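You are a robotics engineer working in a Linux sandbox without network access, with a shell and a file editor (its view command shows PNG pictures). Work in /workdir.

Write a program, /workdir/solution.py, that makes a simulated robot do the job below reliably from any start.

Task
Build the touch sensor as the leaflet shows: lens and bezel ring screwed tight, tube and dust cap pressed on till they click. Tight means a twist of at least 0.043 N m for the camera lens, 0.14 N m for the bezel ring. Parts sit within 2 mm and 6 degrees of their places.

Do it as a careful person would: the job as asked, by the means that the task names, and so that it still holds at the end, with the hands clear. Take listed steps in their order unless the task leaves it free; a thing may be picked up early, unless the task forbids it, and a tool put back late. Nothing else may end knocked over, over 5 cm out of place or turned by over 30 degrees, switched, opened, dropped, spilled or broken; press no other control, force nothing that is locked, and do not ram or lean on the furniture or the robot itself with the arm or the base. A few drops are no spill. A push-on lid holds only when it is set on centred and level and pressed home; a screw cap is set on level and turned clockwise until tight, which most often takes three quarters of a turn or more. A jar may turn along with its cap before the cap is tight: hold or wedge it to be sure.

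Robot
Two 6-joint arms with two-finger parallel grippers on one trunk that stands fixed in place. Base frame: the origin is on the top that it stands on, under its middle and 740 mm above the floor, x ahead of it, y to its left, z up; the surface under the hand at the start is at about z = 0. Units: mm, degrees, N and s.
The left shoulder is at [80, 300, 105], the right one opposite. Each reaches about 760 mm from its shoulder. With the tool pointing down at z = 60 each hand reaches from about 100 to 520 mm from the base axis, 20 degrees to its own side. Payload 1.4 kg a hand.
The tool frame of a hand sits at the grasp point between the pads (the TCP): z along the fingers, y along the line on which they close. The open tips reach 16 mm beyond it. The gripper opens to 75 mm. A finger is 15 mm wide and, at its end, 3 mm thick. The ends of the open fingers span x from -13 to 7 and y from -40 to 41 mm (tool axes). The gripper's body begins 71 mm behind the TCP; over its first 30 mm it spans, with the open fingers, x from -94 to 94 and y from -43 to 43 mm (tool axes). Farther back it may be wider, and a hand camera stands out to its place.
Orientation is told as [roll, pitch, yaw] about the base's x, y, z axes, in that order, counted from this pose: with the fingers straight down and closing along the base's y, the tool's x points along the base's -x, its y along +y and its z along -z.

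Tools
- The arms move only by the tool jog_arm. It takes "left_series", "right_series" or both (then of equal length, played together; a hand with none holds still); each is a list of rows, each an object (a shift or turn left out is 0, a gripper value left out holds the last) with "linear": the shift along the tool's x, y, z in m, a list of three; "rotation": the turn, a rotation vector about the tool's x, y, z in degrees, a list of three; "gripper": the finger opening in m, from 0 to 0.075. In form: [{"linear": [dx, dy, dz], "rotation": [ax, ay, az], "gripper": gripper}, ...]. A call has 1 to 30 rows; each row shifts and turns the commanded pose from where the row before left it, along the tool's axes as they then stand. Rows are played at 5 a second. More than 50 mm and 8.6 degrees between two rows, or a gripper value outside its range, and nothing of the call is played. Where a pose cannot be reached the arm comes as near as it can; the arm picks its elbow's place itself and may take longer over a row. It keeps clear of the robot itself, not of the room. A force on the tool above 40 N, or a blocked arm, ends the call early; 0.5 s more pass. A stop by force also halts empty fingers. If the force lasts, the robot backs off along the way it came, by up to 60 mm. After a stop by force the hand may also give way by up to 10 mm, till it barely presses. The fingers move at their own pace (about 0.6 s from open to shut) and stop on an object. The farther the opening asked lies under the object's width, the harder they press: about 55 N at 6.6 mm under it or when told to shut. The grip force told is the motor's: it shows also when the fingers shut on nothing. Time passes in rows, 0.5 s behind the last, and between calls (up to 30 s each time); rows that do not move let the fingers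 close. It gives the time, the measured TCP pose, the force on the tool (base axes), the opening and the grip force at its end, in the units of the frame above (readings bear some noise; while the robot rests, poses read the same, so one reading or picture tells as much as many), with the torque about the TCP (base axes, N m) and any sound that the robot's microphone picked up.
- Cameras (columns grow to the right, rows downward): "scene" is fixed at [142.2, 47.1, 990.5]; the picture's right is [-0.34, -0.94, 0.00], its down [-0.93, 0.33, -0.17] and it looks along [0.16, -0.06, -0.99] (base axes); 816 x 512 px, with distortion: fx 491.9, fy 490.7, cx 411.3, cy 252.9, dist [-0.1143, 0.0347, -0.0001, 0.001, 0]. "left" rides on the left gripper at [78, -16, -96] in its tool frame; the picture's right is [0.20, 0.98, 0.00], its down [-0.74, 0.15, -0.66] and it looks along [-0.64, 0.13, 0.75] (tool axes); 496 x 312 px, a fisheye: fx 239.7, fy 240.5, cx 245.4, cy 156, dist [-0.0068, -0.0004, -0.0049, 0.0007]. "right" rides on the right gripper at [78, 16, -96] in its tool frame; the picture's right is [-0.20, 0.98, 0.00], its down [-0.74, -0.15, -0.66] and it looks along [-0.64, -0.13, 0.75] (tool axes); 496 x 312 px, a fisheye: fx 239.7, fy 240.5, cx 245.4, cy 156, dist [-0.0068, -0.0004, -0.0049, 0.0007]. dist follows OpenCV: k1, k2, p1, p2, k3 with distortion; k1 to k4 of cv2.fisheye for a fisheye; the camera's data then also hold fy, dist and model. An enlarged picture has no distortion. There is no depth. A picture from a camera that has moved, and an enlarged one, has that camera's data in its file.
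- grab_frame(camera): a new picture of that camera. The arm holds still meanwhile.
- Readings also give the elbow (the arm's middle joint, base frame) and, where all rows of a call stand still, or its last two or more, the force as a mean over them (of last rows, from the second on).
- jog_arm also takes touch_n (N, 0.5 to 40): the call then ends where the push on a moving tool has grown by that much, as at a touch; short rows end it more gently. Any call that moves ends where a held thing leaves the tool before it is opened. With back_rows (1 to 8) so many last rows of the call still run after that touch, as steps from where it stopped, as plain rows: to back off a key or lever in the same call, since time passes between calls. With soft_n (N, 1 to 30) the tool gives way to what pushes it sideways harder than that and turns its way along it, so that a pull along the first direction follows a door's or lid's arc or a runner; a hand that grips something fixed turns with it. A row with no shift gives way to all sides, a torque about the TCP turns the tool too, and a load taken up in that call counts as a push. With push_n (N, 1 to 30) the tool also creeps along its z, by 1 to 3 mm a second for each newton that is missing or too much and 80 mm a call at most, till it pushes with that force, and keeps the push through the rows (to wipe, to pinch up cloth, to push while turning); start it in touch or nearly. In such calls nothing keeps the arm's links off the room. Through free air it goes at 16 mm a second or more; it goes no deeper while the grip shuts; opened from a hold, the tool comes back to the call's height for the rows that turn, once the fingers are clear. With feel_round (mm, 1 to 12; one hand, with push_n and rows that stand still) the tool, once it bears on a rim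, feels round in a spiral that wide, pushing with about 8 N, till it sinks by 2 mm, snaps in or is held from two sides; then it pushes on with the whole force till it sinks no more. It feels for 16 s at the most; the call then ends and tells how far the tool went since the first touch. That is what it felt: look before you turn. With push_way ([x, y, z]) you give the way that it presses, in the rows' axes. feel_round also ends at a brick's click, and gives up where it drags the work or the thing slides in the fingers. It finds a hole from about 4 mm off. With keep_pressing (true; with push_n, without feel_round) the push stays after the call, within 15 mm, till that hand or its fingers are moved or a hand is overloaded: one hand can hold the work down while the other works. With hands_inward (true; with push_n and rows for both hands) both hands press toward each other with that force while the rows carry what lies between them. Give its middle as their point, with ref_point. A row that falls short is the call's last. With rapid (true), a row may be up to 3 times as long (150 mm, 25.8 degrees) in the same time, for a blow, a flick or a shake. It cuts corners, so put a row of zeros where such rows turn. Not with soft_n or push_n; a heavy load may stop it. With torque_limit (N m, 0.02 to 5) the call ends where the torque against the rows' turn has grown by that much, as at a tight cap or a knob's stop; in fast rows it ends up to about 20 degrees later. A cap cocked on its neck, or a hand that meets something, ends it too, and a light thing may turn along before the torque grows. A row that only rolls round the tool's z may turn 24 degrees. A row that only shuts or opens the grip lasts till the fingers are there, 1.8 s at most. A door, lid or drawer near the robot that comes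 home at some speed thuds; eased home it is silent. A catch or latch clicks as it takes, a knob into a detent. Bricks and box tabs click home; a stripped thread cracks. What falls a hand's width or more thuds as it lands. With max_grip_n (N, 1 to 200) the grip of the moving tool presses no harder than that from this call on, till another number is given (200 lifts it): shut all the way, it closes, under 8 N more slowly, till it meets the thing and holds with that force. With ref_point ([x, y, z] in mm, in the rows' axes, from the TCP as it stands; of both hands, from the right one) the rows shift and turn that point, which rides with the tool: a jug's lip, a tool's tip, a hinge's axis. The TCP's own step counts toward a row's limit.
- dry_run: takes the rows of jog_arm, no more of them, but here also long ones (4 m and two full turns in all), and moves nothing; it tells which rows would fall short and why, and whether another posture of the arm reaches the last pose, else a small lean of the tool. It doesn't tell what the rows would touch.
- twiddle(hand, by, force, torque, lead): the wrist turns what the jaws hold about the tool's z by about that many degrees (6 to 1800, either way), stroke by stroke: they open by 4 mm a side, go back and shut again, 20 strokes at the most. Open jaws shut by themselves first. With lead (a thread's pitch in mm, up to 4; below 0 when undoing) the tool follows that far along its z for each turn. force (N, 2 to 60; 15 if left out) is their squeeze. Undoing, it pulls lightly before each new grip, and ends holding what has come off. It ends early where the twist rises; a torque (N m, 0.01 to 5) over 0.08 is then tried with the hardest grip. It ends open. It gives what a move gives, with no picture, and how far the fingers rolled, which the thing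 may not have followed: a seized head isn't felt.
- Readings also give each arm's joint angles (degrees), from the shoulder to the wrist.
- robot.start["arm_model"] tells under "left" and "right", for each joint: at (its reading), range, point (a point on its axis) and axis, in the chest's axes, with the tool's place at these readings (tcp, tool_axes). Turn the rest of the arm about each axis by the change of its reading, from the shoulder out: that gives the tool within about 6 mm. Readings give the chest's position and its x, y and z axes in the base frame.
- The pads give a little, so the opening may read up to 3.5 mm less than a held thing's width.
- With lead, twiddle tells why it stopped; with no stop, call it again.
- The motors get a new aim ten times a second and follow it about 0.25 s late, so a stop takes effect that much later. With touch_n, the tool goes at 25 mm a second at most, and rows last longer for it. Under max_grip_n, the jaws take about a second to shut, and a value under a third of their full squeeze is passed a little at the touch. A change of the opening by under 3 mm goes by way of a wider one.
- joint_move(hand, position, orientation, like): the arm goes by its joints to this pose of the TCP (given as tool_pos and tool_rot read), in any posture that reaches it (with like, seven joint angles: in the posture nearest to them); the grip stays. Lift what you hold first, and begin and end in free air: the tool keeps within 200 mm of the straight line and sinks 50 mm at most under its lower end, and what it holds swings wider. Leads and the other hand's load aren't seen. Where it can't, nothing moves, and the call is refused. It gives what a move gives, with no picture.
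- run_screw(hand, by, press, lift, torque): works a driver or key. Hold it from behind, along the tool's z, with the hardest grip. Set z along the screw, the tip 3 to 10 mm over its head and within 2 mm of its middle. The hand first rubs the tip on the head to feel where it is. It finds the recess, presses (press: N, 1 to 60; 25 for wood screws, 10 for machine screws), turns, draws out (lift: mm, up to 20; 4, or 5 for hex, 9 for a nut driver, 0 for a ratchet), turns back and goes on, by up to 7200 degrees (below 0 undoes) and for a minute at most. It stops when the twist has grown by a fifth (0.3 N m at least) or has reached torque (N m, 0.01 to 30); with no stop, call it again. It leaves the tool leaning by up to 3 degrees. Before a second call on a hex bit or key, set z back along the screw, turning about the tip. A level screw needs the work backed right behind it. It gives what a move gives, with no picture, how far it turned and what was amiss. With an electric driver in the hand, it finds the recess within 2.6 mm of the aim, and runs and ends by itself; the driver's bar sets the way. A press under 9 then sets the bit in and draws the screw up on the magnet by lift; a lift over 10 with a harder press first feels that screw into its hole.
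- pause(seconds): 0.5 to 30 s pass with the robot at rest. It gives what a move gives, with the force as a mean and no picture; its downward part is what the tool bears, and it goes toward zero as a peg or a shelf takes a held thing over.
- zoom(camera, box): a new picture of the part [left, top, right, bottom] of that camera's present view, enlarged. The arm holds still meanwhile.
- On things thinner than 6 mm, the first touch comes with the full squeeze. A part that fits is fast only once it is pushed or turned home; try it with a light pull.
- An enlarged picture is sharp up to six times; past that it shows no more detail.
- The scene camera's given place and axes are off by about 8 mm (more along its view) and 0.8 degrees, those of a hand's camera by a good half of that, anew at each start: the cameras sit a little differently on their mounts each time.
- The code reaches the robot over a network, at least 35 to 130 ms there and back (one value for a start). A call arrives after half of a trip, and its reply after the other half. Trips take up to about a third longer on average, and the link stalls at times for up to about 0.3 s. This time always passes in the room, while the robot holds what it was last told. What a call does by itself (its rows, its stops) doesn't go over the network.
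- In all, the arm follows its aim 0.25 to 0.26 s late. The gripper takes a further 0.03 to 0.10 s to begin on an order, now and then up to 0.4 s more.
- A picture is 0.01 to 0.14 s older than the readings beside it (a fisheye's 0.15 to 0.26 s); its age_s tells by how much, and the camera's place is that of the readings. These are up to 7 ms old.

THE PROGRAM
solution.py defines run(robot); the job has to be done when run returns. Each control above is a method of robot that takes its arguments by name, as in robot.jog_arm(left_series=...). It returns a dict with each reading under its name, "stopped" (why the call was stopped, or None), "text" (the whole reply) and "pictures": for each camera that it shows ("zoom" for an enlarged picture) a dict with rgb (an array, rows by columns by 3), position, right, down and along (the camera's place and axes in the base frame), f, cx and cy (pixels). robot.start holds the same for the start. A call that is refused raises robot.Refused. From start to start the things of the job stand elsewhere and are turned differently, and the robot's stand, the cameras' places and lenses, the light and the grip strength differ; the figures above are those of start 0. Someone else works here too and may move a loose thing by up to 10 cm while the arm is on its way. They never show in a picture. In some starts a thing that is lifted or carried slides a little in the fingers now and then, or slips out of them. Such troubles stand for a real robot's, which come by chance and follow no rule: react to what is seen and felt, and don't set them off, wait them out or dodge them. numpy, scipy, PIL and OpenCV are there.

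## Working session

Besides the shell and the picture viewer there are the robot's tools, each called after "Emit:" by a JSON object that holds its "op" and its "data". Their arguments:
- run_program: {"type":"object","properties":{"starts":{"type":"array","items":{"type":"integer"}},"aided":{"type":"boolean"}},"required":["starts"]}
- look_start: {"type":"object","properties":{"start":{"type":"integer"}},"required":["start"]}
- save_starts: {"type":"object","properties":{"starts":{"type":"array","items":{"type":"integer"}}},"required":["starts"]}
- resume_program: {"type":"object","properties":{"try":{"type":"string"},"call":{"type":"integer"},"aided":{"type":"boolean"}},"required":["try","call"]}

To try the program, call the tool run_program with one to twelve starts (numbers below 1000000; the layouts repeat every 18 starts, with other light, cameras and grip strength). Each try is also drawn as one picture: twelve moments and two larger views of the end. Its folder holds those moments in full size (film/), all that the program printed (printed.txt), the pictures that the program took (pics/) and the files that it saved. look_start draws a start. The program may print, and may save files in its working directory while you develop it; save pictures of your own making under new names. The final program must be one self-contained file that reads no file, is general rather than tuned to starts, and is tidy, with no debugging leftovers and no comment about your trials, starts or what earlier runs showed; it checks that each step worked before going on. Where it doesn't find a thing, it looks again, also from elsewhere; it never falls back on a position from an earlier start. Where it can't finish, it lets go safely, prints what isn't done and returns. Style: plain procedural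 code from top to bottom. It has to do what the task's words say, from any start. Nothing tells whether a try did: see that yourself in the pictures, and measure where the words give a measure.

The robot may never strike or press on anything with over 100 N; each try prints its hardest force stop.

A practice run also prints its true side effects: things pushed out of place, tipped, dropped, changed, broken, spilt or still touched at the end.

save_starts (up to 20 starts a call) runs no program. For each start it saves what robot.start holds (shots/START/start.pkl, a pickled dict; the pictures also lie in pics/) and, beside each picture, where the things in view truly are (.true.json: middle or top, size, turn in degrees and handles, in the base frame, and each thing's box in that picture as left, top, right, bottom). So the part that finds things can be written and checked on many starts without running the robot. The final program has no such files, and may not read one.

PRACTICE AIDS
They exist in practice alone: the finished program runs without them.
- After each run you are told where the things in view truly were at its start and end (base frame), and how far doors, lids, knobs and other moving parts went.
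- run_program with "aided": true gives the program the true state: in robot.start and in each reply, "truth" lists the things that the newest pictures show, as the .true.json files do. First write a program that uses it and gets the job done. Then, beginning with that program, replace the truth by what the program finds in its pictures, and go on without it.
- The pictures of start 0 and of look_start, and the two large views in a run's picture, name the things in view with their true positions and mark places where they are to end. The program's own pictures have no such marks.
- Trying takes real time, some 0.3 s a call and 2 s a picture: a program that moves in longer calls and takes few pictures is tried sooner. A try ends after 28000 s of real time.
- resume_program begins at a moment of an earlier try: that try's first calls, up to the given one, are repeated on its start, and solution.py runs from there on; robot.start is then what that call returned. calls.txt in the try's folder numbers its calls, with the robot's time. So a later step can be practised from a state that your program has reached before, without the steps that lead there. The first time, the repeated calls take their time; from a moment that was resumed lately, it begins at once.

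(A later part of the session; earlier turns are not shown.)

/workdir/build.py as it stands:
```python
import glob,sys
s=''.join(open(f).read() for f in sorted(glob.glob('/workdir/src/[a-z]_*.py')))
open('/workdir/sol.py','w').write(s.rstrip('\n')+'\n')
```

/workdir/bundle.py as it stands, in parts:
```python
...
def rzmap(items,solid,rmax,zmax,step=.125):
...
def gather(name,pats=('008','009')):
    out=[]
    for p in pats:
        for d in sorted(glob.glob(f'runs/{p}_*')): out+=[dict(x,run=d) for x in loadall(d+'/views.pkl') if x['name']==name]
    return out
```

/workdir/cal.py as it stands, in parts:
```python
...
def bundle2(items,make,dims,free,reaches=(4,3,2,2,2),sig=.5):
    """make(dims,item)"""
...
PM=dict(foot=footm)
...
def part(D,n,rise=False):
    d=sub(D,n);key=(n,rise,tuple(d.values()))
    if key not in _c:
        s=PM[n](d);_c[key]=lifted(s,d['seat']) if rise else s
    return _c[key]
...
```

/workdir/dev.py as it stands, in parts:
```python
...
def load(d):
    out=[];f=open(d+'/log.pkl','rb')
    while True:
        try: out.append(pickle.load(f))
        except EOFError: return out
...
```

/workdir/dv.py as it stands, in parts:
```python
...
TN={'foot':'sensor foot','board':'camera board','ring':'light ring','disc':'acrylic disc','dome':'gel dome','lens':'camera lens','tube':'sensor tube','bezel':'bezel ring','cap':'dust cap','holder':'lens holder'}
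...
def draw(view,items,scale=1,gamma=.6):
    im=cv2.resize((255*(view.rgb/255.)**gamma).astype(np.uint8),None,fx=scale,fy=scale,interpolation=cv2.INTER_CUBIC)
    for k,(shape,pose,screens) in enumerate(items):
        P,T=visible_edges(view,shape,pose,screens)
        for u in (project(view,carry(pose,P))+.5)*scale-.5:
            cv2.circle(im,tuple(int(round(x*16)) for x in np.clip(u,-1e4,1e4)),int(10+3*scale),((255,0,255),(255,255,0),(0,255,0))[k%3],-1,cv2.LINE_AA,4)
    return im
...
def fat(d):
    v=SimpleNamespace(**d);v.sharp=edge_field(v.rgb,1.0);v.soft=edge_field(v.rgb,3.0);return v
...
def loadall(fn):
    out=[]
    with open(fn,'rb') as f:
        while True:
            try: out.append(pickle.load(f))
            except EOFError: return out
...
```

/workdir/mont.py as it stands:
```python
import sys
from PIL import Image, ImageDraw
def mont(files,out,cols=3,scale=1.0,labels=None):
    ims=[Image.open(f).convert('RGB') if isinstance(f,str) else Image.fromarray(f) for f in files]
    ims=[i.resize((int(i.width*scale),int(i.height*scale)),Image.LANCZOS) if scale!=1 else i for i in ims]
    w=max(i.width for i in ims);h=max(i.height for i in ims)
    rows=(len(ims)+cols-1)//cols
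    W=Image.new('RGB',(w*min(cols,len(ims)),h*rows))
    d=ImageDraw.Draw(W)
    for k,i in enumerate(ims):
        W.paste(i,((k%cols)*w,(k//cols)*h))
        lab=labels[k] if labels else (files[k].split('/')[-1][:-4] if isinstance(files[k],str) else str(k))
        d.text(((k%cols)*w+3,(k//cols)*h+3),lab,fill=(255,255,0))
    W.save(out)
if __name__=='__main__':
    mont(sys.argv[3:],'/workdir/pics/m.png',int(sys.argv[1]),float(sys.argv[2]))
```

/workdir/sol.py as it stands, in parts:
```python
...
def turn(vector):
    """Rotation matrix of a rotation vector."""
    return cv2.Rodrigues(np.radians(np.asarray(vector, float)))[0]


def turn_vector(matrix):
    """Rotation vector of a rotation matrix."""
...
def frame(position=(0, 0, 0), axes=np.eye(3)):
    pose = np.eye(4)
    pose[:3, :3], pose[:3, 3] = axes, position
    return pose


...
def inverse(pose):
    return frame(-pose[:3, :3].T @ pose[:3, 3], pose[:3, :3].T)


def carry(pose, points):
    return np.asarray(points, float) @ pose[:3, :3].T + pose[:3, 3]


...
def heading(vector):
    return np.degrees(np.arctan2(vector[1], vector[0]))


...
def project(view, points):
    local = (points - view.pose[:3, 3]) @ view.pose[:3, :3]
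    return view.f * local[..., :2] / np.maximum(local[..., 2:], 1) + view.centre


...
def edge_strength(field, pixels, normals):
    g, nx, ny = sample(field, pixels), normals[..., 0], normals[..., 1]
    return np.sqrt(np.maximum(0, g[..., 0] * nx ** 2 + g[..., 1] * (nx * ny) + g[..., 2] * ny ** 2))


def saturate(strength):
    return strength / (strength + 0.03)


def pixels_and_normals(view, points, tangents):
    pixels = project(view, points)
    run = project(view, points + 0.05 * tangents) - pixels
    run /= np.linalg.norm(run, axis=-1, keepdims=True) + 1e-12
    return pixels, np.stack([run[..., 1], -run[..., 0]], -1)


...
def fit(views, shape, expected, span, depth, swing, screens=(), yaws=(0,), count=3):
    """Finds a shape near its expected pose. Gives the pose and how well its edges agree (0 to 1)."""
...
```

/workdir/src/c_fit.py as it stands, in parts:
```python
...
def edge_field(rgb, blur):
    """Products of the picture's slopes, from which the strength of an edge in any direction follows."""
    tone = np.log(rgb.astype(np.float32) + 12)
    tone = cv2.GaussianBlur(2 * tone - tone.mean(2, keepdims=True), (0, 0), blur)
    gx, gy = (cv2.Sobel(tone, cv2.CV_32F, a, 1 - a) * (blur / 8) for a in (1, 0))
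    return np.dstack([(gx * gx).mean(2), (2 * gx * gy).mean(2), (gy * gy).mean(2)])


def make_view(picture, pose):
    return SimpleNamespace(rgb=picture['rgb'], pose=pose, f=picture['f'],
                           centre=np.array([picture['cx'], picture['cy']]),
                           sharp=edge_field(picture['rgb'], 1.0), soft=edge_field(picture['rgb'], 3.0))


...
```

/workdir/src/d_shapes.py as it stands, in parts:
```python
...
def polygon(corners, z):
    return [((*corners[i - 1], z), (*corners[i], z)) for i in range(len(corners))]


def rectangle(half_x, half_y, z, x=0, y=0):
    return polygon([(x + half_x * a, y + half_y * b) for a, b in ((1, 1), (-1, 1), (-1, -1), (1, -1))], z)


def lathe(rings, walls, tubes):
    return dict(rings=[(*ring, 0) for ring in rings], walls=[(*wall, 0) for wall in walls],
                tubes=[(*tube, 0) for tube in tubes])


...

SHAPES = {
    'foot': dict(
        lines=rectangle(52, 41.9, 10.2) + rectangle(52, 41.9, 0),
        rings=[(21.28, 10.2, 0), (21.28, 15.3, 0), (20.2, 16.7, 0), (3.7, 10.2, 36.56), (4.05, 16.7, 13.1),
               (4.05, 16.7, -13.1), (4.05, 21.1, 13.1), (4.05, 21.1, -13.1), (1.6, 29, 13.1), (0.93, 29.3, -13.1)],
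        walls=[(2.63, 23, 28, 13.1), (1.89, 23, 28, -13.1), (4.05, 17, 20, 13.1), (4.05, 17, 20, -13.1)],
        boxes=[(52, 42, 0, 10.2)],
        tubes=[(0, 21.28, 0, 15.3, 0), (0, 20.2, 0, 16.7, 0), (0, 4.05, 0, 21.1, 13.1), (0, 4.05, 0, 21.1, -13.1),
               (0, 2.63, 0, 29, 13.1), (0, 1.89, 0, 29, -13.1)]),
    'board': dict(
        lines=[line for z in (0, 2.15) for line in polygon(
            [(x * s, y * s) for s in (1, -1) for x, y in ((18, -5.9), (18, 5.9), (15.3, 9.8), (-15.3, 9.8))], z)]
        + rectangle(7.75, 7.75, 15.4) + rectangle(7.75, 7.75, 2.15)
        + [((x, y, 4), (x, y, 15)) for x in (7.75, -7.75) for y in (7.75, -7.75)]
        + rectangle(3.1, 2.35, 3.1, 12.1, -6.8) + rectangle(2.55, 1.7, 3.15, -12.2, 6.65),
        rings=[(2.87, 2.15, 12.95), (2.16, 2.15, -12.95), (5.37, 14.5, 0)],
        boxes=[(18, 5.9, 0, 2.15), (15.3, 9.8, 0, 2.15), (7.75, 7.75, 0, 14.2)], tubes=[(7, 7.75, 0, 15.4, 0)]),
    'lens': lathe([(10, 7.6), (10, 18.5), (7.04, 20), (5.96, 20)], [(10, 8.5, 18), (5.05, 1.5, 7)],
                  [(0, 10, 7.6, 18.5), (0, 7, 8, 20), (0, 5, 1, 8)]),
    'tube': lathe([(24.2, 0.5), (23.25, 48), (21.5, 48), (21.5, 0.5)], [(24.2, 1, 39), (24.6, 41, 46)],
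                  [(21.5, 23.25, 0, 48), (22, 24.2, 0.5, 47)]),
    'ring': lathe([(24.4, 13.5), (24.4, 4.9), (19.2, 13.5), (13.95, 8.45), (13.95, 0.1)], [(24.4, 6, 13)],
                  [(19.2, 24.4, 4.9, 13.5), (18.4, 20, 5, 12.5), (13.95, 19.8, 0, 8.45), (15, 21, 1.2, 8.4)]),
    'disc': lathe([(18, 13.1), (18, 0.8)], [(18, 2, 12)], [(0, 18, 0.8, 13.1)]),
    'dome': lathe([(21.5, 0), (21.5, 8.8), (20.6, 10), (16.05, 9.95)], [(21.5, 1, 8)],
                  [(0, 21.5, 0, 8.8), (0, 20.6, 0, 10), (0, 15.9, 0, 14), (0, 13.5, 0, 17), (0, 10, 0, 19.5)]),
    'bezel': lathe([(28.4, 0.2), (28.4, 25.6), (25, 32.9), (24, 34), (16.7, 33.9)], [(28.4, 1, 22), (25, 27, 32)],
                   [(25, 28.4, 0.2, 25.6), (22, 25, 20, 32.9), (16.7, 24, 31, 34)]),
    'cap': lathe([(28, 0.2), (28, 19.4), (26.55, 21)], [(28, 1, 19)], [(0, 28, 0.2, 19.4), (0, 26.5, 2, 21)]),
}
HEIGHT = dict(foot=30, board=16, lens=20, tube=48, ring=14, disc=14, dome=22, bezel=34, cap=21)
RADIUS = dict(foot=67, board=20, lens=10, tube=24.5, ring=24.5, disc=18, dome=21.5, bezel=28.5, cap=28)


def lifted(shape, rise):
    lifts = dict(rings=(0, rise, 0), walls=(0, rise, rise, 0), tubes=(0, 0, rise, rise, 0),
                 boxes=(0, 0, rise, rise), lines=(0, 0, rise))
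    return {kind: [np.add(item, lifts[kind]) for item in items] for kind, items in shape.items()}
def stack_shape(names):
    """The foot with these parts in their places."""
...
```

```bash
cd /workdir; python3 - <<'E'
import re
s=open('src/d_shapes.py').read()
a=s.index('SHAPES = {');b=s.index('HEIGHT = ')
new='''SHAPES = {
    'foot': dict(
        lines=rectangle(51.74, 41.7, 11.47) + rectangle(51.88, 41.7, 1.2),
        rings=[(21.35, 12, 0), (21.1, 16.6, 0), (20.19, 17.8, 0), (3.64, 12, 36.18), (4, 17.8, 13.04),
               (4, 17.8, -13.04), (4, 21.6, 13.04), (4, 21.6, -13.04), (1.48, 30, 13.04), (0.81, 30, -13.04)],
        walls=[(2.55, 23, 27.5, 13.04), (1.87, 23, 27.5, -13.04), (4, 18.5, 21.5, 13.04), (4, 18.5, 21.5, -13.04)],
        boxes=[(51.74, 41.7, 1.2, 11.47)],
        tubes=[(0, 21.1, 2, 16.6, 0), (0, 20.19, 2, 17.8, 0), (0, 4, 2, 21.6, 13.04), (0, 4, 2, 21.6, -13.04),
               (0, 2.55, 2, 28.5, 13.04), (0, 1.87, 2, 28.5, -13.04)]),
    'board': dict(
        lines=[line for z in (0, 2.1) for line in polygon(
            [(x * s, y * s) for s in (1, -1) for x, y in ((18.2, -5.94), (18.2, 5.94), (15.5, 9.89), (-15.5, 9.89))], z)]
        + rectangle(7.82, 7.82, 15.65) + rectangle(7.82, 7.82, 2.1)
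        + [((x, y, 4), (x, y, 15)) for x in (7.82, -7.82) for y in (7.82, -7.82)]
        + rectangle(3.2, 2.37, 3.06, 12.15, -6.85) + rectangle(2.6, 1.7, 3.05, -12.25, 6.72),
        rings=[(2.9, 2.1, 13.07), (2.19, 2.1, -13.07), (5.39, 14.5, 0)],
        boxes=[(18.2, 5.94, 0, 2.1), (15.5, 9.89, 0, 2.1), (7.82, 7.82, 0, 14.2)], tubes=[(7, 7.82, 0, 15.65, 0)]),
    'lens': lathe([(10.02, 7.7), (10.02, 18.56), (7.05, 20), (5.96, 20)], [(10.02, 8.5, 18), (5.05, 1.5, 7)],
                  [(0, 10.02, 7.7, 18.56), (0, 7, 8, 20), (0, 5.05, 1, 8)]),
    'tube': lathe([(24.25, 0.35), (23.28, 48), (21.76, 48), (24.11, 47), (21.55, 0.35)],
                  [(24.25, 1, 36), (24.58, 39, 45)], [(21.76, 23.28, 0, 48), (22, 24.11, 0.35, 47)]),
    'ring': lathe([(24.45, 13.7), (24.45, 5.15), (19.18, 13.7), (13.95, 8.62), (13.95, 0.5)], [(24.45, 6, 13)],
                  [(19.18, 24.45, 5.15, 13.7), (18.4, 20, 5, 12.5), (13.95, 19.8, 0.5, 8.62), (15, 21, 1.2, 8.4)]),
    'disc': lathe([(18, 13.1), (18, 0.95)], [(18, 2, 12)], [(0, 18, 0.95, 13.1)]),
    'dome': lathe([(21.38, 0.18), (21.38, 8.72), (20.5, 10), (16, 10)], [(21.38, 1, 8)],
                  [(0, 21.38, 0.18, 8.72), (0, 20.5, 0, 10), (0, 15.8, 0, 14), (0, 13.5, 0, 17), (0, 10, 0, 19.5)]),
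    'bezel': lathe([(28.47, 0.33), (28.47, 25.35), (24.94, 32.86), (23.87, 34), (16.82, 34)],
                   [(28.47, 1, 22), (24.94, 27, 32)],
                   [(24.9, 28.47, 0.33, 25.35), (22, 24.94, 20, 32.86), (16.82, 23.87, 31, 34)]),
    'cap': lathe([(27.92, 0.23), (27.92, 19.34), (26.48, 21)], [(27.92, 1, 19)],
                 [(0, 27.92, 0.23, 19.34), (0, 26.48, 2, 21)]),
}
ORDER = ['board', 'lens', 'tube', 'ring', 'disc', 'dome', 'bezel', 'cap']
# Height of a part's underside over the foot's: where it first meets the build, and where it belongs.
ENTRY = dict(board=30, lens=38, tube=18, ring=60, disc=69, dome=78, bezel=69, cap=86.5)
SEAT = dict(board=22, lens=30.8, tube=12, ring=55, disc=64, dome=71.9, bezel=52.6, cap=78.5)
'''
open('src/d_shapes.py','w').write(s[:a]+new+s[b:])
E
python3 build.py; cat > c3.py <<'E'
from dv import *
import collections
def tr(d,name):
    t,f=[[x for x in d['truth'] if x['name']==TN[n]] for n in (name,'foot')]
    if t and f:
        t,f=t[0],f[0];return turn([0,0,-f['yaw']])@np.r_[(np.array(t['centre'])-f['centre'])[:2],0]+(0,0,t['centre'][2])
R=collections.defaultdict(list)
for r in ('011_start12','011_start1','011_start4'):
    L=loadall(f'runs/{r}/views.pkl')
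    for a,b in zip(L,L[1:]):
        if a['tag'] in('low1','set1','in1','again1','mid1') and tr(a,a['name']) is not None:
            n=a['name'];done=[m for m in a['done'] if not(r=='011_start4' and m in('board','lens'))]
            if r=='011_start4' and n=='lens': continue
            v1,v2=fat(a['view']),fat(b['view']);f=a['foot']@frame((0,0,-1.8));st=stack_shape(done)
            p,a1=fit([v1],SHAPES[n],a['pose'],3,3,3,[v1.fingers,(st,f)],count=2)
            f,a2=fit([v2,v1],st,f,3,3,1.5,[v1.fingers,(SHAPES[n],p)],count=2)
            e=carry(inverse(f)@p,(0,0,HEIGHT[n]/2))-tr(a,n);eye=carry(inverse(f),v1.pose[:3,3]);e=turn([0,0,-heading(eye)])@e
            R[n].append([*e,a1,a2])
for n in ORDER: x=np.array(R[n]);print(n,len(x),'mean',x.mean(0),'sd',x.std(0)[:3],'max',abs(x[:,:3]-x.mean(0)[:3]).max(0))
E
python3 c3.py
```

```text
board 21 mean [ 0.82 -0.38  1.74  0.58  0.55] sd [0.44 0.53 0.7 ] max [1.14 1.35 1.48]
lens 6 mean [-0.4   0.21 -0.39  0.67  0.47] sd [0.72 0.43 0.82] max [1.37 0.62 1.52]
tube 15 mean [1.53 0.45 2.08 0.52 0.52] sd [0.7  0.57 1.35] max [1.95 1.26 2.98]
ring 18 mean [ 0.7  -0.18  0.17  0.52  0.47] sd [0.67 0.79 0.59] max [1.39 1.5  1.81]
disc 15 mean [-0.16  0.12 -1.2   0.65  0.51] sd [0.54 0.43 0.62] max [1.04 0.93 1.02]
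dome 9 mean [-0.39 -0.19 -0.02  0.67  0.53] sd [0.7  0.4  0.84] max [1.42 0.59 1.72]
bezel 4 mean [0.57 0.42 0.62 0.59 0.5 ] sd [0.49 0.38 0.88] max [0.68 0.58 1.32]
cap 3 mean [ 0.52 -0.33  0.17  0.64  0.53] sd [0.29 0.28 0.18] max [0.37 0.35 0.22]
```

```bash
cd /workdir; python3 - <<'E'
s=open('src/c_fit.py').read()
old=s[s.index("    tone = np.log(rgb"):s.index("def make_view")]
new='''    tone = rgb.astype(np.float32)
    tone = cv2.GaussianBlur(2 * tone - tone.mean(2, keepdims=True), (0, 0), blur)
    level = cv2.blur(cv2.dilate(rgb.mean(2, dtype=np.float32), np.ones((int(4 * blur + 5),) * 2)), (3, 3)) + 12
    gx, gy = (cv2.Sobel(tone, cv2.CV_32F, a, 1 - a) * (blur / 6 / level[..., None]) for a in (1, 0))
    return np.dstack([(gx * gx).mean(2), (2 * gx * gy).mean(2), (gy * gy).mean(2)])


'''
open('src/c_fit.py','w').write(s.replace(old,new))
E
python3 build.py; python3 c3.py
```

```text
board 21 mean [ 0.85 -0.38  1.71  0.55  0.53] sd [0.52 0.52 0.65] max [1.13 1.42 1.97]
lens 6 mean [-0.46  0.17 -0.45  0.64  0.46] sd [0.74 0.46 0.79] max [1.44 0.69 1.4 ]
tube 15 mean [1.59 0.45 2.04 0.53 0.51] sd [0.81 0.77 1.37] max [2.   1.68 3.15]
ring 18 mean [ 0.34 -0.22  0.09  0.54  0.47] sd [0.73 0.79 0.61] max [1.76 1.55 1.86]
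disc 15 mean [-0.25  0.12 -1.36  0.64  0.53] sd [0.56 0.42 0.67] max [1.08 0.91 1.09]
dome 9 mean [-0.3  -0.18  0.18  0.66  0.54] sd [0.69 0.39 0.82] max [1.42 0.58 1.79]
bezel 4 mean [0.72 0.44 0.86 0.6  0.51] sd [0.51 0.34 0.95] max [0.76 0.54 1.32]
cap 3 mean [ 0.58 -0.61  0.28  0.68  0.51] sd [0.4  0.39 0.17] max [0.56 0.56 0.23]
```

```bash
cd /workdir; cat > c4.py <<'E'
from dv import *
ims=[]
L=loadall('runs/011_start12/views.pkl')
for n,k in (('board',-1),('tube',-1)):
    a,b=[(a,b) for a,b in zip(L,L[1:]) if a['tag']=='in1' and a['name']==n][k]
    v1,v2=fat(a['view']),fat(b['view']);f=a['foot']@frame((0,0,-1.8));st=stack_shape(a['done'])
    p,a1=fit([v1],SHAPES[n],a['pose'],3,3,3,[v1.fingers,(st,f)],count=2)
    f,a2=fit([v2,v1],st,f,3,3,1.5,[v1.fingers,(SHAPES[n],p)],count=2)
    r=inverse(f)@p;print(r[:3,3],turn_vector(r[:3,:3]),a1,a2,carry(inverse(f),v1.pose[:3,3]))
    im=draw(v1,[(SHAPES[n],p,[v1.fingers,(st,f)]),(st,f,[v1.fingers,(SHAPES[n],p)])],3 if n=='board' else 2)
    ims.append(im[330:1320,330:1130] if n=='board' else im[:,60:860])
mont(ims,'pics/m.png',2,1)
E
python3 c4.py
```

```text
[ 0.74  0.11 23.43] [ 0.86  0.05 -0.8 ] 0.5599969227241918 0.5672884078133532 [ 77.62 -18.73 137.4 ]
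[-2.05  0.28 14.67] [  -0.17    2.66 -160.94] 0.539529573991236 0.48972498843159346 [-70.17  42.35 151.49]
```

View /workdir/pics/m.png

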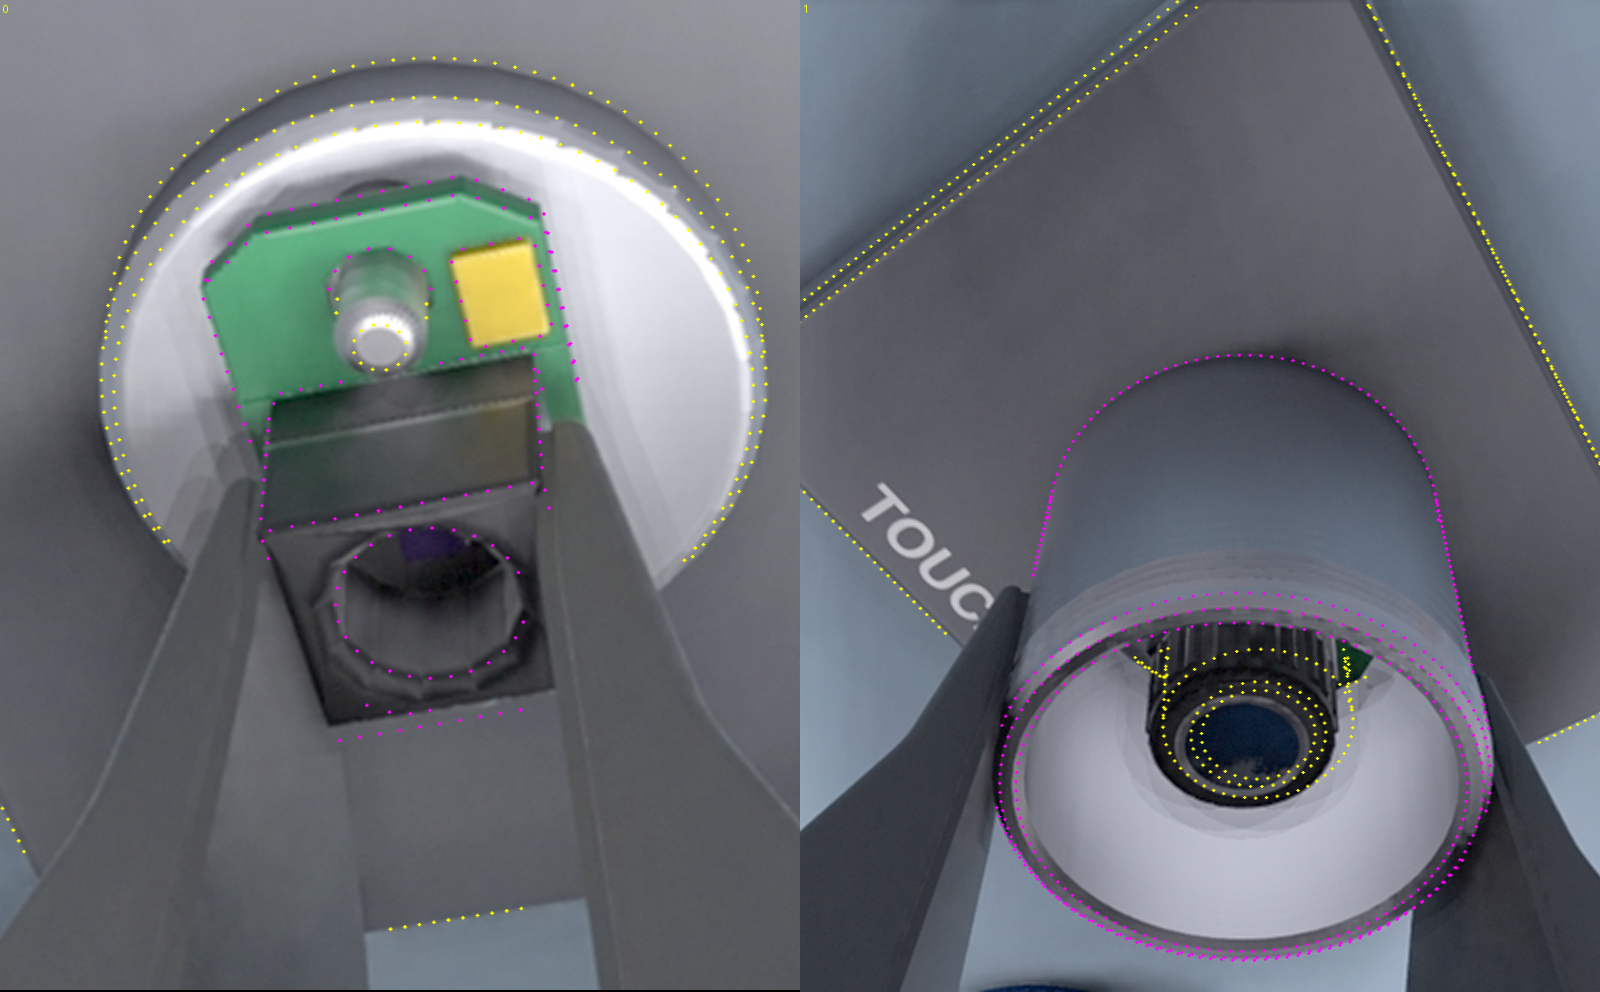

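```bash
cd /workdir; python3 - <<'E'
from cal import *
D,I,A=pickle.load(open('calall2.pkl','rb'))
ims=[]
def crop(it,pose,c,r,n=520):
    v=fat(it['view']);u=project(v,carry(pose,c));s=r*v.f/np.linalg.norm(carry(pose,c)-v.pose[:3,3]);k=n/(2*s)
    M=np.array([[k,0,n/2-k*u[0]],[0,k,n/2-k*u[1]]]);im=cv2.warpAffine(v.rgb,M,(n,n),flags=cv2.INTER_CUBIC);return (255*(im/255.)**.55).astype(np.uint8)
B=[i for i in I if i['name']=='board'];
for i in (1,3,5,7): ims.append(crop(B[i],B[i]['pose'],(0,0,30),20))
B=[i for i in I if i['name']=='tube']
for i in (1,7): ims.append(crop(B[i],B[i]['pose'],(0,0,55),28))
mont(ims,'pics/m.png',3,1)
T=[i for i in I if i['name']=='tube'][1::2]
for t in T: t['pose']=t['pose']@frame((0,0,12))
cv2.imwrite('pics/m2.png',rzmap(T,None,28,51)[...,::-1])
E
```

```text
   peaks [(24.1, 47.0, 1.0), (23.2, 48.0, 0.98), (22.8, 46.5, 0.86), (24.9, 45.6, 0.85), (6.6, 39.4, 0.82), (21.1, 46.9, 0.82), (9.9, 37.0, 0.81), (22.0, 47.8, 0.8), (6.0, 38.5, 0.78), (9.6, 37.8, 0.78), (8.2, 36.0, 0.75), (9.1, 34.9, 0.74), (6.8, 36.9, 0.74), (7.1, 34.0, 0.74)]
```

View /workdir/pics/m.png

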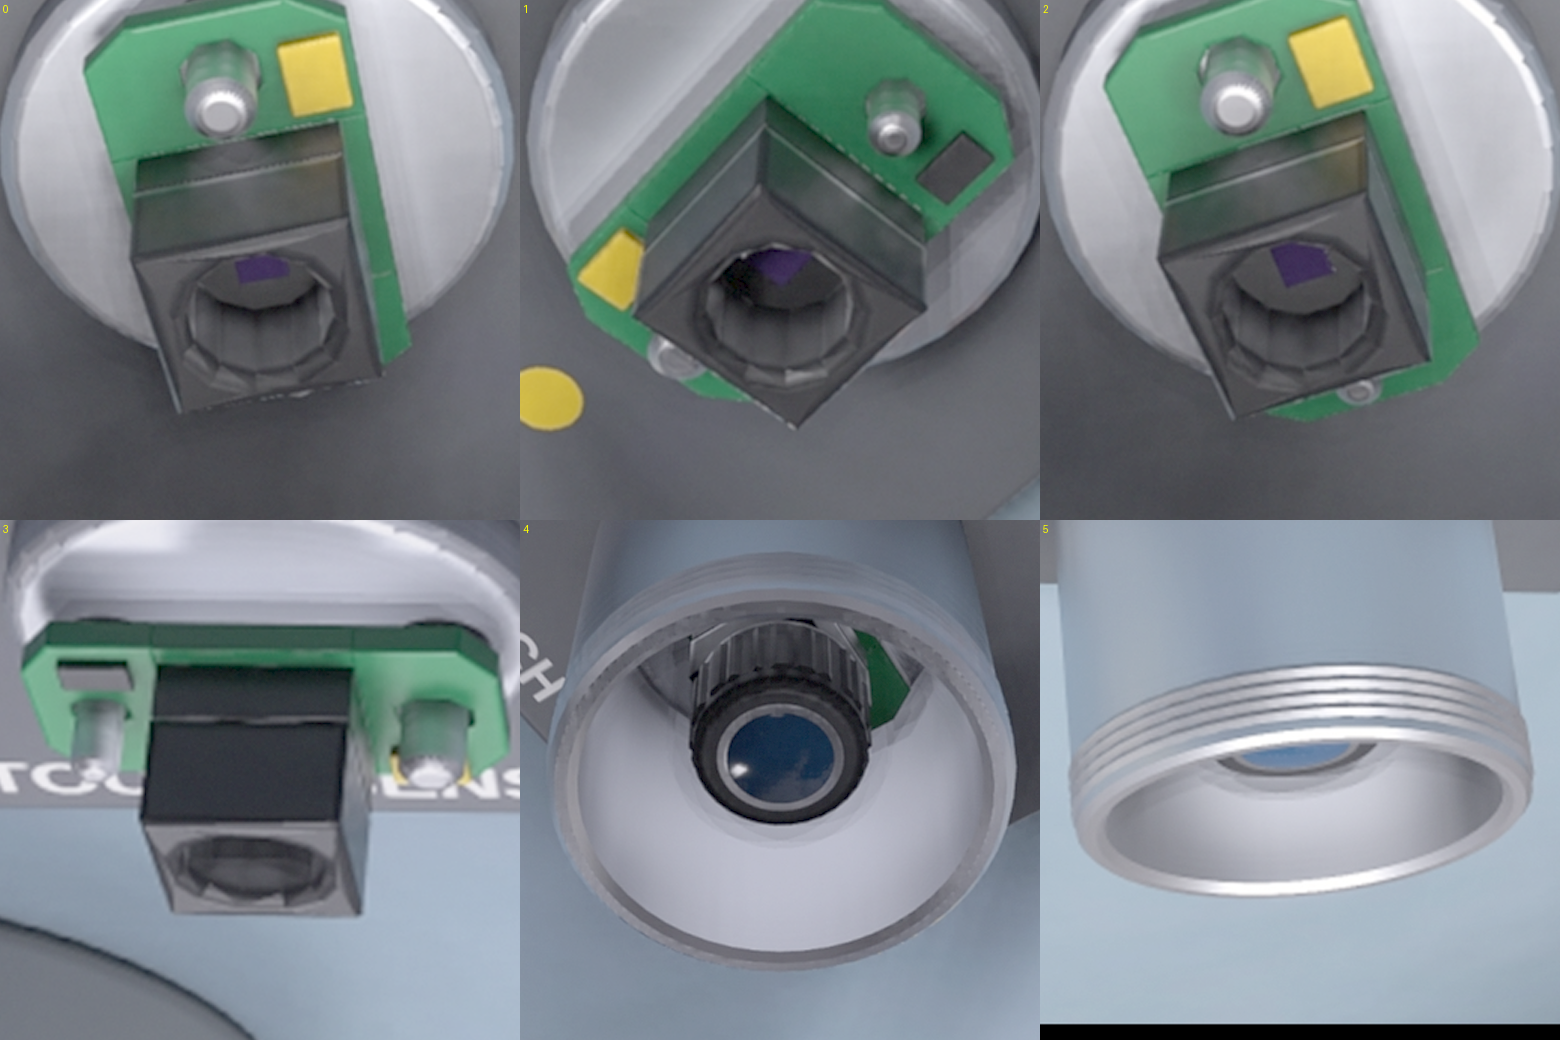

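```bash
cd /workdir; python3 - <<'E'
from cal import *
D,I,A=pickle.load(open('calall2.pkl','rb'))
B=[i for i in I if i['name']=='board'][1::2]
for b in B: b['pose']=b['pose']@frame((0,0,22))
G=[dict(x,exp=x['pose']) for x in gather('board') if x['tag'] in('far','near')]
def xz(items,ax,half=4.5):
    us=np.arange(-20,20,.1);zs=np.arange(-1,18,.1);t=np.linspace(-half,half,10);acc=0
    P=np.zeros((len(zs),len(us),len(t),3),np.float32);P[...,ax]=us[None,:,None];P[...,1-ax]=t;P[...,2]=zs[:,None,None];T=np.eye(3)[1-ax]
    for it in items:
        v=fat(it['view']);px,n=pixels_and_normals(v,carry(it['pose'],P),T@it['pose'][:3,:3].T);acc=acc+saturate(edge_strength(v.sharp,px,n)).mean(-1)
    m=acc/len(items);m=np.clip((m-np.percentile(m,30))/(m.max()-np.percentile(m,30)),0,1)
    pk=np.argwhere((m==cv2.dilate(m,np.ones((7,7))))&(m>.3));pk=sorted(pk,key=lambda p:-m[tuple(p)])[:14]
    print('xy'[ax],[(round(float(us[j]),1),round(float(zs[i]),1),round(float(m[i,j]),2)) for i,j in pk])
    return cv2.resize(cv2.applyColorMap((255*m[::-1]).astype(np.uint8),cv2.COLORMAP_INFERNO)[...,::-1],None,fx=1.9,fy=1.9)
print([carry(inverse(b['pose']),b['view']['pose'][:3,3]).round() for b in B])
mont([xz(B,0),xz(B,1)],'pics/m.png',2,1)
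E
```

```text
[array([ 75., -14., 114.]), array([-67., -48., 130.]), array([ 70., -29., 135.]), array([ 50., 262., 143.]), array([ 85.,  10., 139.]), array([-32., -75., 137.]), array([ 89.,   5., 142.]), array([-116.,  264.,  148.])]
x [(18.2, 2.3, 1.0), (-18.2, 2.0, 0.99), (-18.7, 1.2, 0.94), (-7.4, 15.0, 0.93), (7.5, 15.4, 0.89), (7.7, 15.0, 0.89), (-6.6, 15.9, 0.81), (-8.1, 3.3, 0.73), (10.1, 6.6, 0.71), (5.9, 12.5, 0.71), (11.2, 8.5, 0.7), (-9.8, 11.4, 0.69), (17.2, -0.9, 0.69), (-9.0, 9.5, 0.68)]
y [(7.8, 15.6, 1.0), (-7.8, 15.7, 0.88), (-7.8, 14.2, 0.83), (-8.2, 7.4, 0.78), (7.2, 16.6, 0.78), (9.9, 8.2, 0.76), (-7.0, 16.2, 0.74), (7.2, 15.4, 0.74), (10.0, 7.7, 0.73), (-10.0, 0.3, 0.72), (10.0, 3.5, 0.71), (5.3, 14.4, 0.69), (-8.2, 8.8, 0.69), (-9.9, 2.3, 0.69)]
```

View /workdir/pics/m.png

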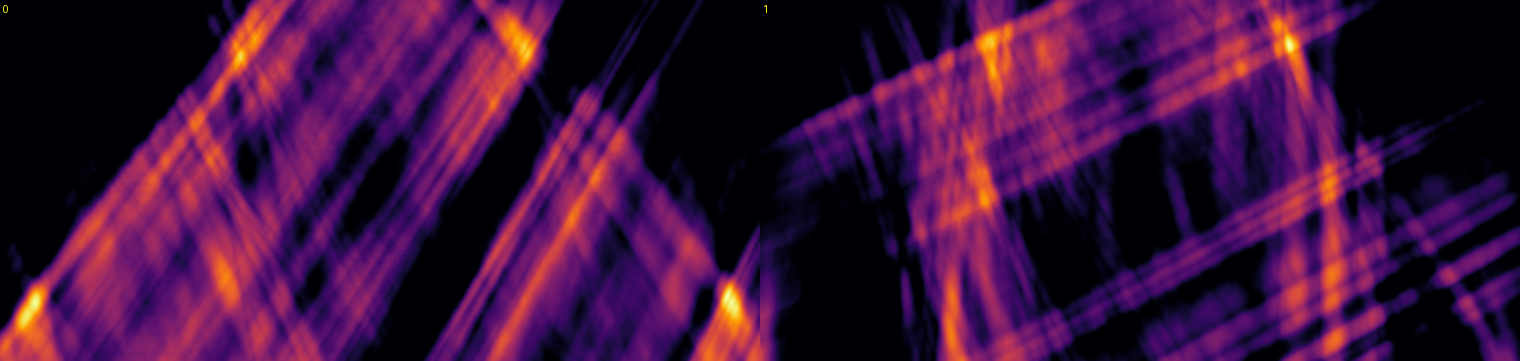

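```bash
cd /workdir; cat >> cal.py <<'E'
PM['board']=lambda d:dict(lines=[l for z in (d['z0'],d['t']) for l in polygon([(x*s,y*s) for s in (1,-1) for x,y in ((d['hx'],-d['cy']),(d['hx'],d['cy']),(d['cx'],d['hy']),(-d['cx'],d['hy']))],z)]
    +rectangle(d['sx'],d['s'],d['top'])+rectangle(d['bx'],d['by'],d['t'])+[((x,y,8),(x,y,15)) for x in (d['sx'],-d['sx']) for y in (d['s'],-d['s'])]+rectangle(d['aw'],d['ah'],d['az'],d['ax'],d['ay'])+rectangle(d['kw'],d['kh'],d['kz'],d['kx'],d['ky']),
    rings=[(d['r1'],d['t'],d['px']),(d['r2'],d['t'],-d['px']),(d['ri'],d['zi'],0)],boxes=[(d['hx'],d['cy'],d['z0'],d['t']),(d['cx'],d['hy'],d['z0'],d['t']),(min(d['sx'],d['bx']),min(d['s'],d['by']),0,d['zi']-.3)],tubes=[(6.6,d['sx'],0,d['top'],0)])
PM['tube']=lambda d:lathe([(d['r'],d['z0']),(d['ro'],d['top']),(d['ri'],d['top']),(d['rc'],d['zc']),(d['rb'],d['zi']),(d['rb'],d['z0'])],[(d['r'],1,36),(d['rt'],39,45)],[(d['ri'],d['ro'],0,d['top']),(d['rb'],min(d['r'],d['rc']),d['z0'],min(d['zc'],d['zi']))])
E
cat > c2.py <<'E'
from cal import *
D,I,A=pickle.load(open('calall2.pkl','rb'));A=[a for a in A if not a['tag'].startswith('side')]
D.update({'board.sx':7.3,'board.bx':7.5,'board.by':8,'tube.ri':22.1,'tube.rb':21.2,'tube.zi':47})
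for a in A: a['doubt']=[20,20,20,5,5,5]
for n in ['board','tube','lens','ring','disc','dome']:
    its=[i for i in I if n==i['name'] or n=='tube' and i['name']=='ring']+[a for a in A if a['name']==n][:10]
    free=[k for k in D if k.startswith(n+'.') and k.split('.')[1] not in(('z0','seat') if n=='board' else ('zt',) if n=='disc' else ('top',))]
    D=bundle2(its,make,D,free,reaches=(4,3,3,2,2,2,2,2) if n in('board','tube') else (3,2,2,2),sig=.5)
pickle.dump((D,I,A),open('calall3.pkl','wb'))
E
time python3 c2.py | sed -E "s/'[a-z]+\.([a-z0-9]+)':/\1/g"
cat > c3.py <<'E'
from cal import *
import collections,sys
D=pickle.load(open(sys.argv[1],'rb'))[0]
for n in ['foot']+ORDER: SHAPES[n]=part(D,n)
def tr(d,name):
    t,f=[[x for x in d['truth'] if x['name']==TN[n]] for n in (name,'foot')]
    if t and f:
        t,f=t[0],f[0];return turn([0,0,-f['yaw']])@np.r_[(np.array(t['centre'])-f['centre'])[:2],0]+(0,0,t['centre'][2])
R=collections.defaultdict(list)
for r in ('011_start12','011_start1','011_start4'):
    L=loadall(f'runs/{r}/views.pkl')
    for a,b in zip(L,L[1:]):
        if a['tag'] in('low1','set1','in1','again1','mid1') and tr(a,a['name']) is not None:
            n=a['name'];done=[m for m in a['done'] if not(r=='011_start4' and m in('board','lens'))]
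            if r=='011_start4' and n=='lens': continue
            v1,v2=fat(a['view']),fat(b['view']);f=a['foot']@frame((0,0,-1.8));st=stack_shape(done)
            p,a1=fit([v1],SHAPES[n],a['pose'],3,3,3,[v1.fingers,(st,f)],count=2)
            f,a2=fit([v2,v1],st,f,3,3,1.5,[v1.fingers,(SHAPES[n],p)],count=2)
            e=carry(inverse(f)@p,(0,0,HEIGHT[n]/2))-tr(a,n);eye=carry(inverse(f),v1.pose[:3,3]);e=turn([0,0,-heading(eye)])@e
            R[n].append([*e,a1,a2])
            if n=='tube': print(r,a['tag'],e,(inverse(v1.tool)@p)[:3,3],turn_vector(p[:3,:3].T@v1.tool[:3,:3]@DOWN@turn([0,0,heading((v1.tool[:3,:3]@DOWN).T@p[:3,0])]))[:2],f[:3,3],f[:2,2]*57.3)
for n in ORDER: x=np.array(R[n]);print(n,len(x),'mean',x.mean(0),'sd',x.std(0)[:3],'max',abs(x[:,:3]-x.mean(0)[:3]).max(0))
E
python3 c3.py calall3.pkl
```

```text
{hx 18.25, hy 9.98, cx 15.55, cy 5.98, t 2.15, s 7.94, top 15.51, r1 2.95, r2 2.24, px 13.09, ri 5.34, zi 14.42, ax 12.06, ay -6.93, aw 3.05, ah 2.29, az 3.14, kx -12.27, ky 6.74, kw 2.76, kh 1.77, kz 2.99, sx 7.3, bx 7.39, by 7.85} ag 0.596
{r 24.4, z0 0.65, ro 23.49, ri 22.18, rc 24.24, zc 47.18, rt 24.77, rb 21.22, seat 11.99, zi 46.97} ag 0.497
{r 10.07, zb 7.75, zt 18.58, ro 7.04, ri 5.99, rs 5.05, seat 30.77} ag 0.573
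{r 24.47, zf 5.39, rc 19.17, rb 13.98, zb 8.76, z0 0.56, seat 54.87} ag 0.537
{r 17.98, zb 1.08, seat 63.96} ag 0.547
{r 21.39, z0 0.15, zt 8.72, rc 20.51, rd 15.96, seat 71.91} ag 0.574
011_start12 mid1 [2.01 1.32 3.31] [ 0.54 -0.29 41.69] [0.66 1.09] [131.81  88.19   0.19] [1.23 0.52]
011_start12 mid1 [1.01 0.53 3.31] [ 0.54 -0.28 41.68] [0.65 1.08] [129.84  87.1    0.96] [1.49 1.92]
011_start12 low1 [0.73 0.69 2.76] [ 0.6  -0.32 41.67] [0.68 1.14] [130.    86.46   0.27] [0.82 2.47]
011_start12 set1 [-0.3   0.74  1.55] [ 0.54 -0.3  41.71] [0.65 1.11] [129.15  87.1    1.88] [1.42 2.32]
011_start12 in1 [1.62 0.15 3.32] [ 1.82 -0.08 41.51] [2.41 1.51] [130.48  86.34  -0.07] [0.93 1.53]
011_start1 mid1 [0.39 0.11 0.9 ] [ 0.76  0.24 41.87] [0.81 0.24] [173.29 -59.44   1.09] [ 0.51 -0.16]
011_start1 mid1 [0.76 0.34 1.18] [ 0.71  0.25 41.89] [0.79 0.22] [173.02 -60.83   0.8 ] [ 0.29 -0.52]
011_start1 low1 [ 0.79 -0.21  0.89] [ 0.76  0.23 41.87] [0.81 0.26] [170.14 -61.59   0.14] [ 0.17 -0.46]
011_start1 set1 [ 1.53 -0.29  0.86] [-0.39  0.33 41.65] [-0.64 -1.3 ] [170.51 -62.49   1.59] [ 0.69 -1.16]
011_start1 in1 [ 2.08 -0.15  0.03] [ 1.76  0.02 41.33] [1.21 0.99] [171.66 -61.71  -0.03] [ 1.35 -2.64]
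011_start4 mid1 [1.89 2.05 0.61] [-1.26 -0.8  44.96] [ 0.25 -0.66] [157.8   98.4    1.49] [ 2.62 -0.49]
011_start4 mid1 [3.08 0.72 1.59] [-1.24 -0.85 44.93] [ 0.27 -0.71] [157.63  98.08   1.72] [ 2.18 -1.97]
011_start4 low1 [1.36 0.57 1.29] [-1.34 -0.84 44.95] [ 0.35 -0.67] [156.58  97.33   1.74] [ 1.62 -0.88]
011_start4 set1 [ 1.18 -0.84  0.8 ] [-1.14 -0.9  44.82] [ 0.27 -0.79] [156.08  98.31   2.02] [ 0.88 -1.72]
011_start4 in1 [1.02 0.28 1.32] [-1.51 -0.82 44.46] [ 0.68 -0.33] [156.9   97.01   1.64] [ 1.59 -0.87]
board 21 mean [ 0.15 -0.37  0.47  0.69  0.52] sd [0.52 0.55 0.54] max [0.98 1.39 1.79]
lens 6 mean [-0.52  0.14 -0.55  0.64  0.47] sd [0.79 0.41 0.86] max [1.49 0.6  1.49]
tube 15 mean [1.28 0.4  1.58 0.6  0.51] sd [0.78 0.67 1.04] max [1.8  1.65 1.74]
ring 18 mean [ 0.17 -0.16 -0.35  0.55  0.49] sd [0.6  0.56 0.61] max [1.05 1.03 2.05]
disc 15 mean [-0.13  0.13 -1.11  0.65  0.55] sd [0.57 0.42 0.61] max [1.12 0.88 1.07]
dome 9 mean [-0.34 -0.16  0.13  0.67  0.55] sd [0.73 0.38 0.87] max [1.41 0.58 1.93]
bezel 4 mean [0.7  0.34 0.82 0.59 0.51] sd [0.49 0.36 0.93] max [0.74 0.52 1.34]
cap 3 mean [ 0.59 -0.6   0.28  0.68  0.51] sd [0.41 0.42 0.17] max [0.57 0.59 0.23]
real	1m54.523s
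user	1m52.584s
sys	0m2.088s
```

```bash
cd /workdir; cat > c4.py <<'E'
from cal import *
D=pickle.load(open('calall3.pkl','rb'))[0]
for n in ['foot']+ORDER: SHAPES[n]=part(D,n)
ims=[]
for r,t,k in (('011_start12','low1',0),('011_start4','mid1',1)):
    L=loadall(f'runs/{r}/views.pkl');n='tube'
    a,b=[(a,b) for a,b in zip(L,L[1:]) if a['tag']==t and a['name']==n][k]
    v1,v2=fat(a['view']),fat(b['view']);f=a['foot']@frame((0,0,-1.8));st=stack_shape(a['done'] if '12' in r else [])
    p,a1=fit([v1],SHAPES[n],a['pose'],3,3,3,[v1.fingers,(st,f)],count=2)
    f,a2=fit([v2,v1],st,f,3,3,1.5,[v1.fingers,(SHAPES[n],p)],count=2)
    im=draw(v2,[(SHAPES[n],p,[v1.fingers,(st,f)]),(st,f,[v1.fingers,(SHAPES[n],p)])],2.2)
    ims.append(im[60:1000,130:980])
mont(ims,'pics/m.png',2,1)
E
python3 c4.py
```

```text
(no output)
```

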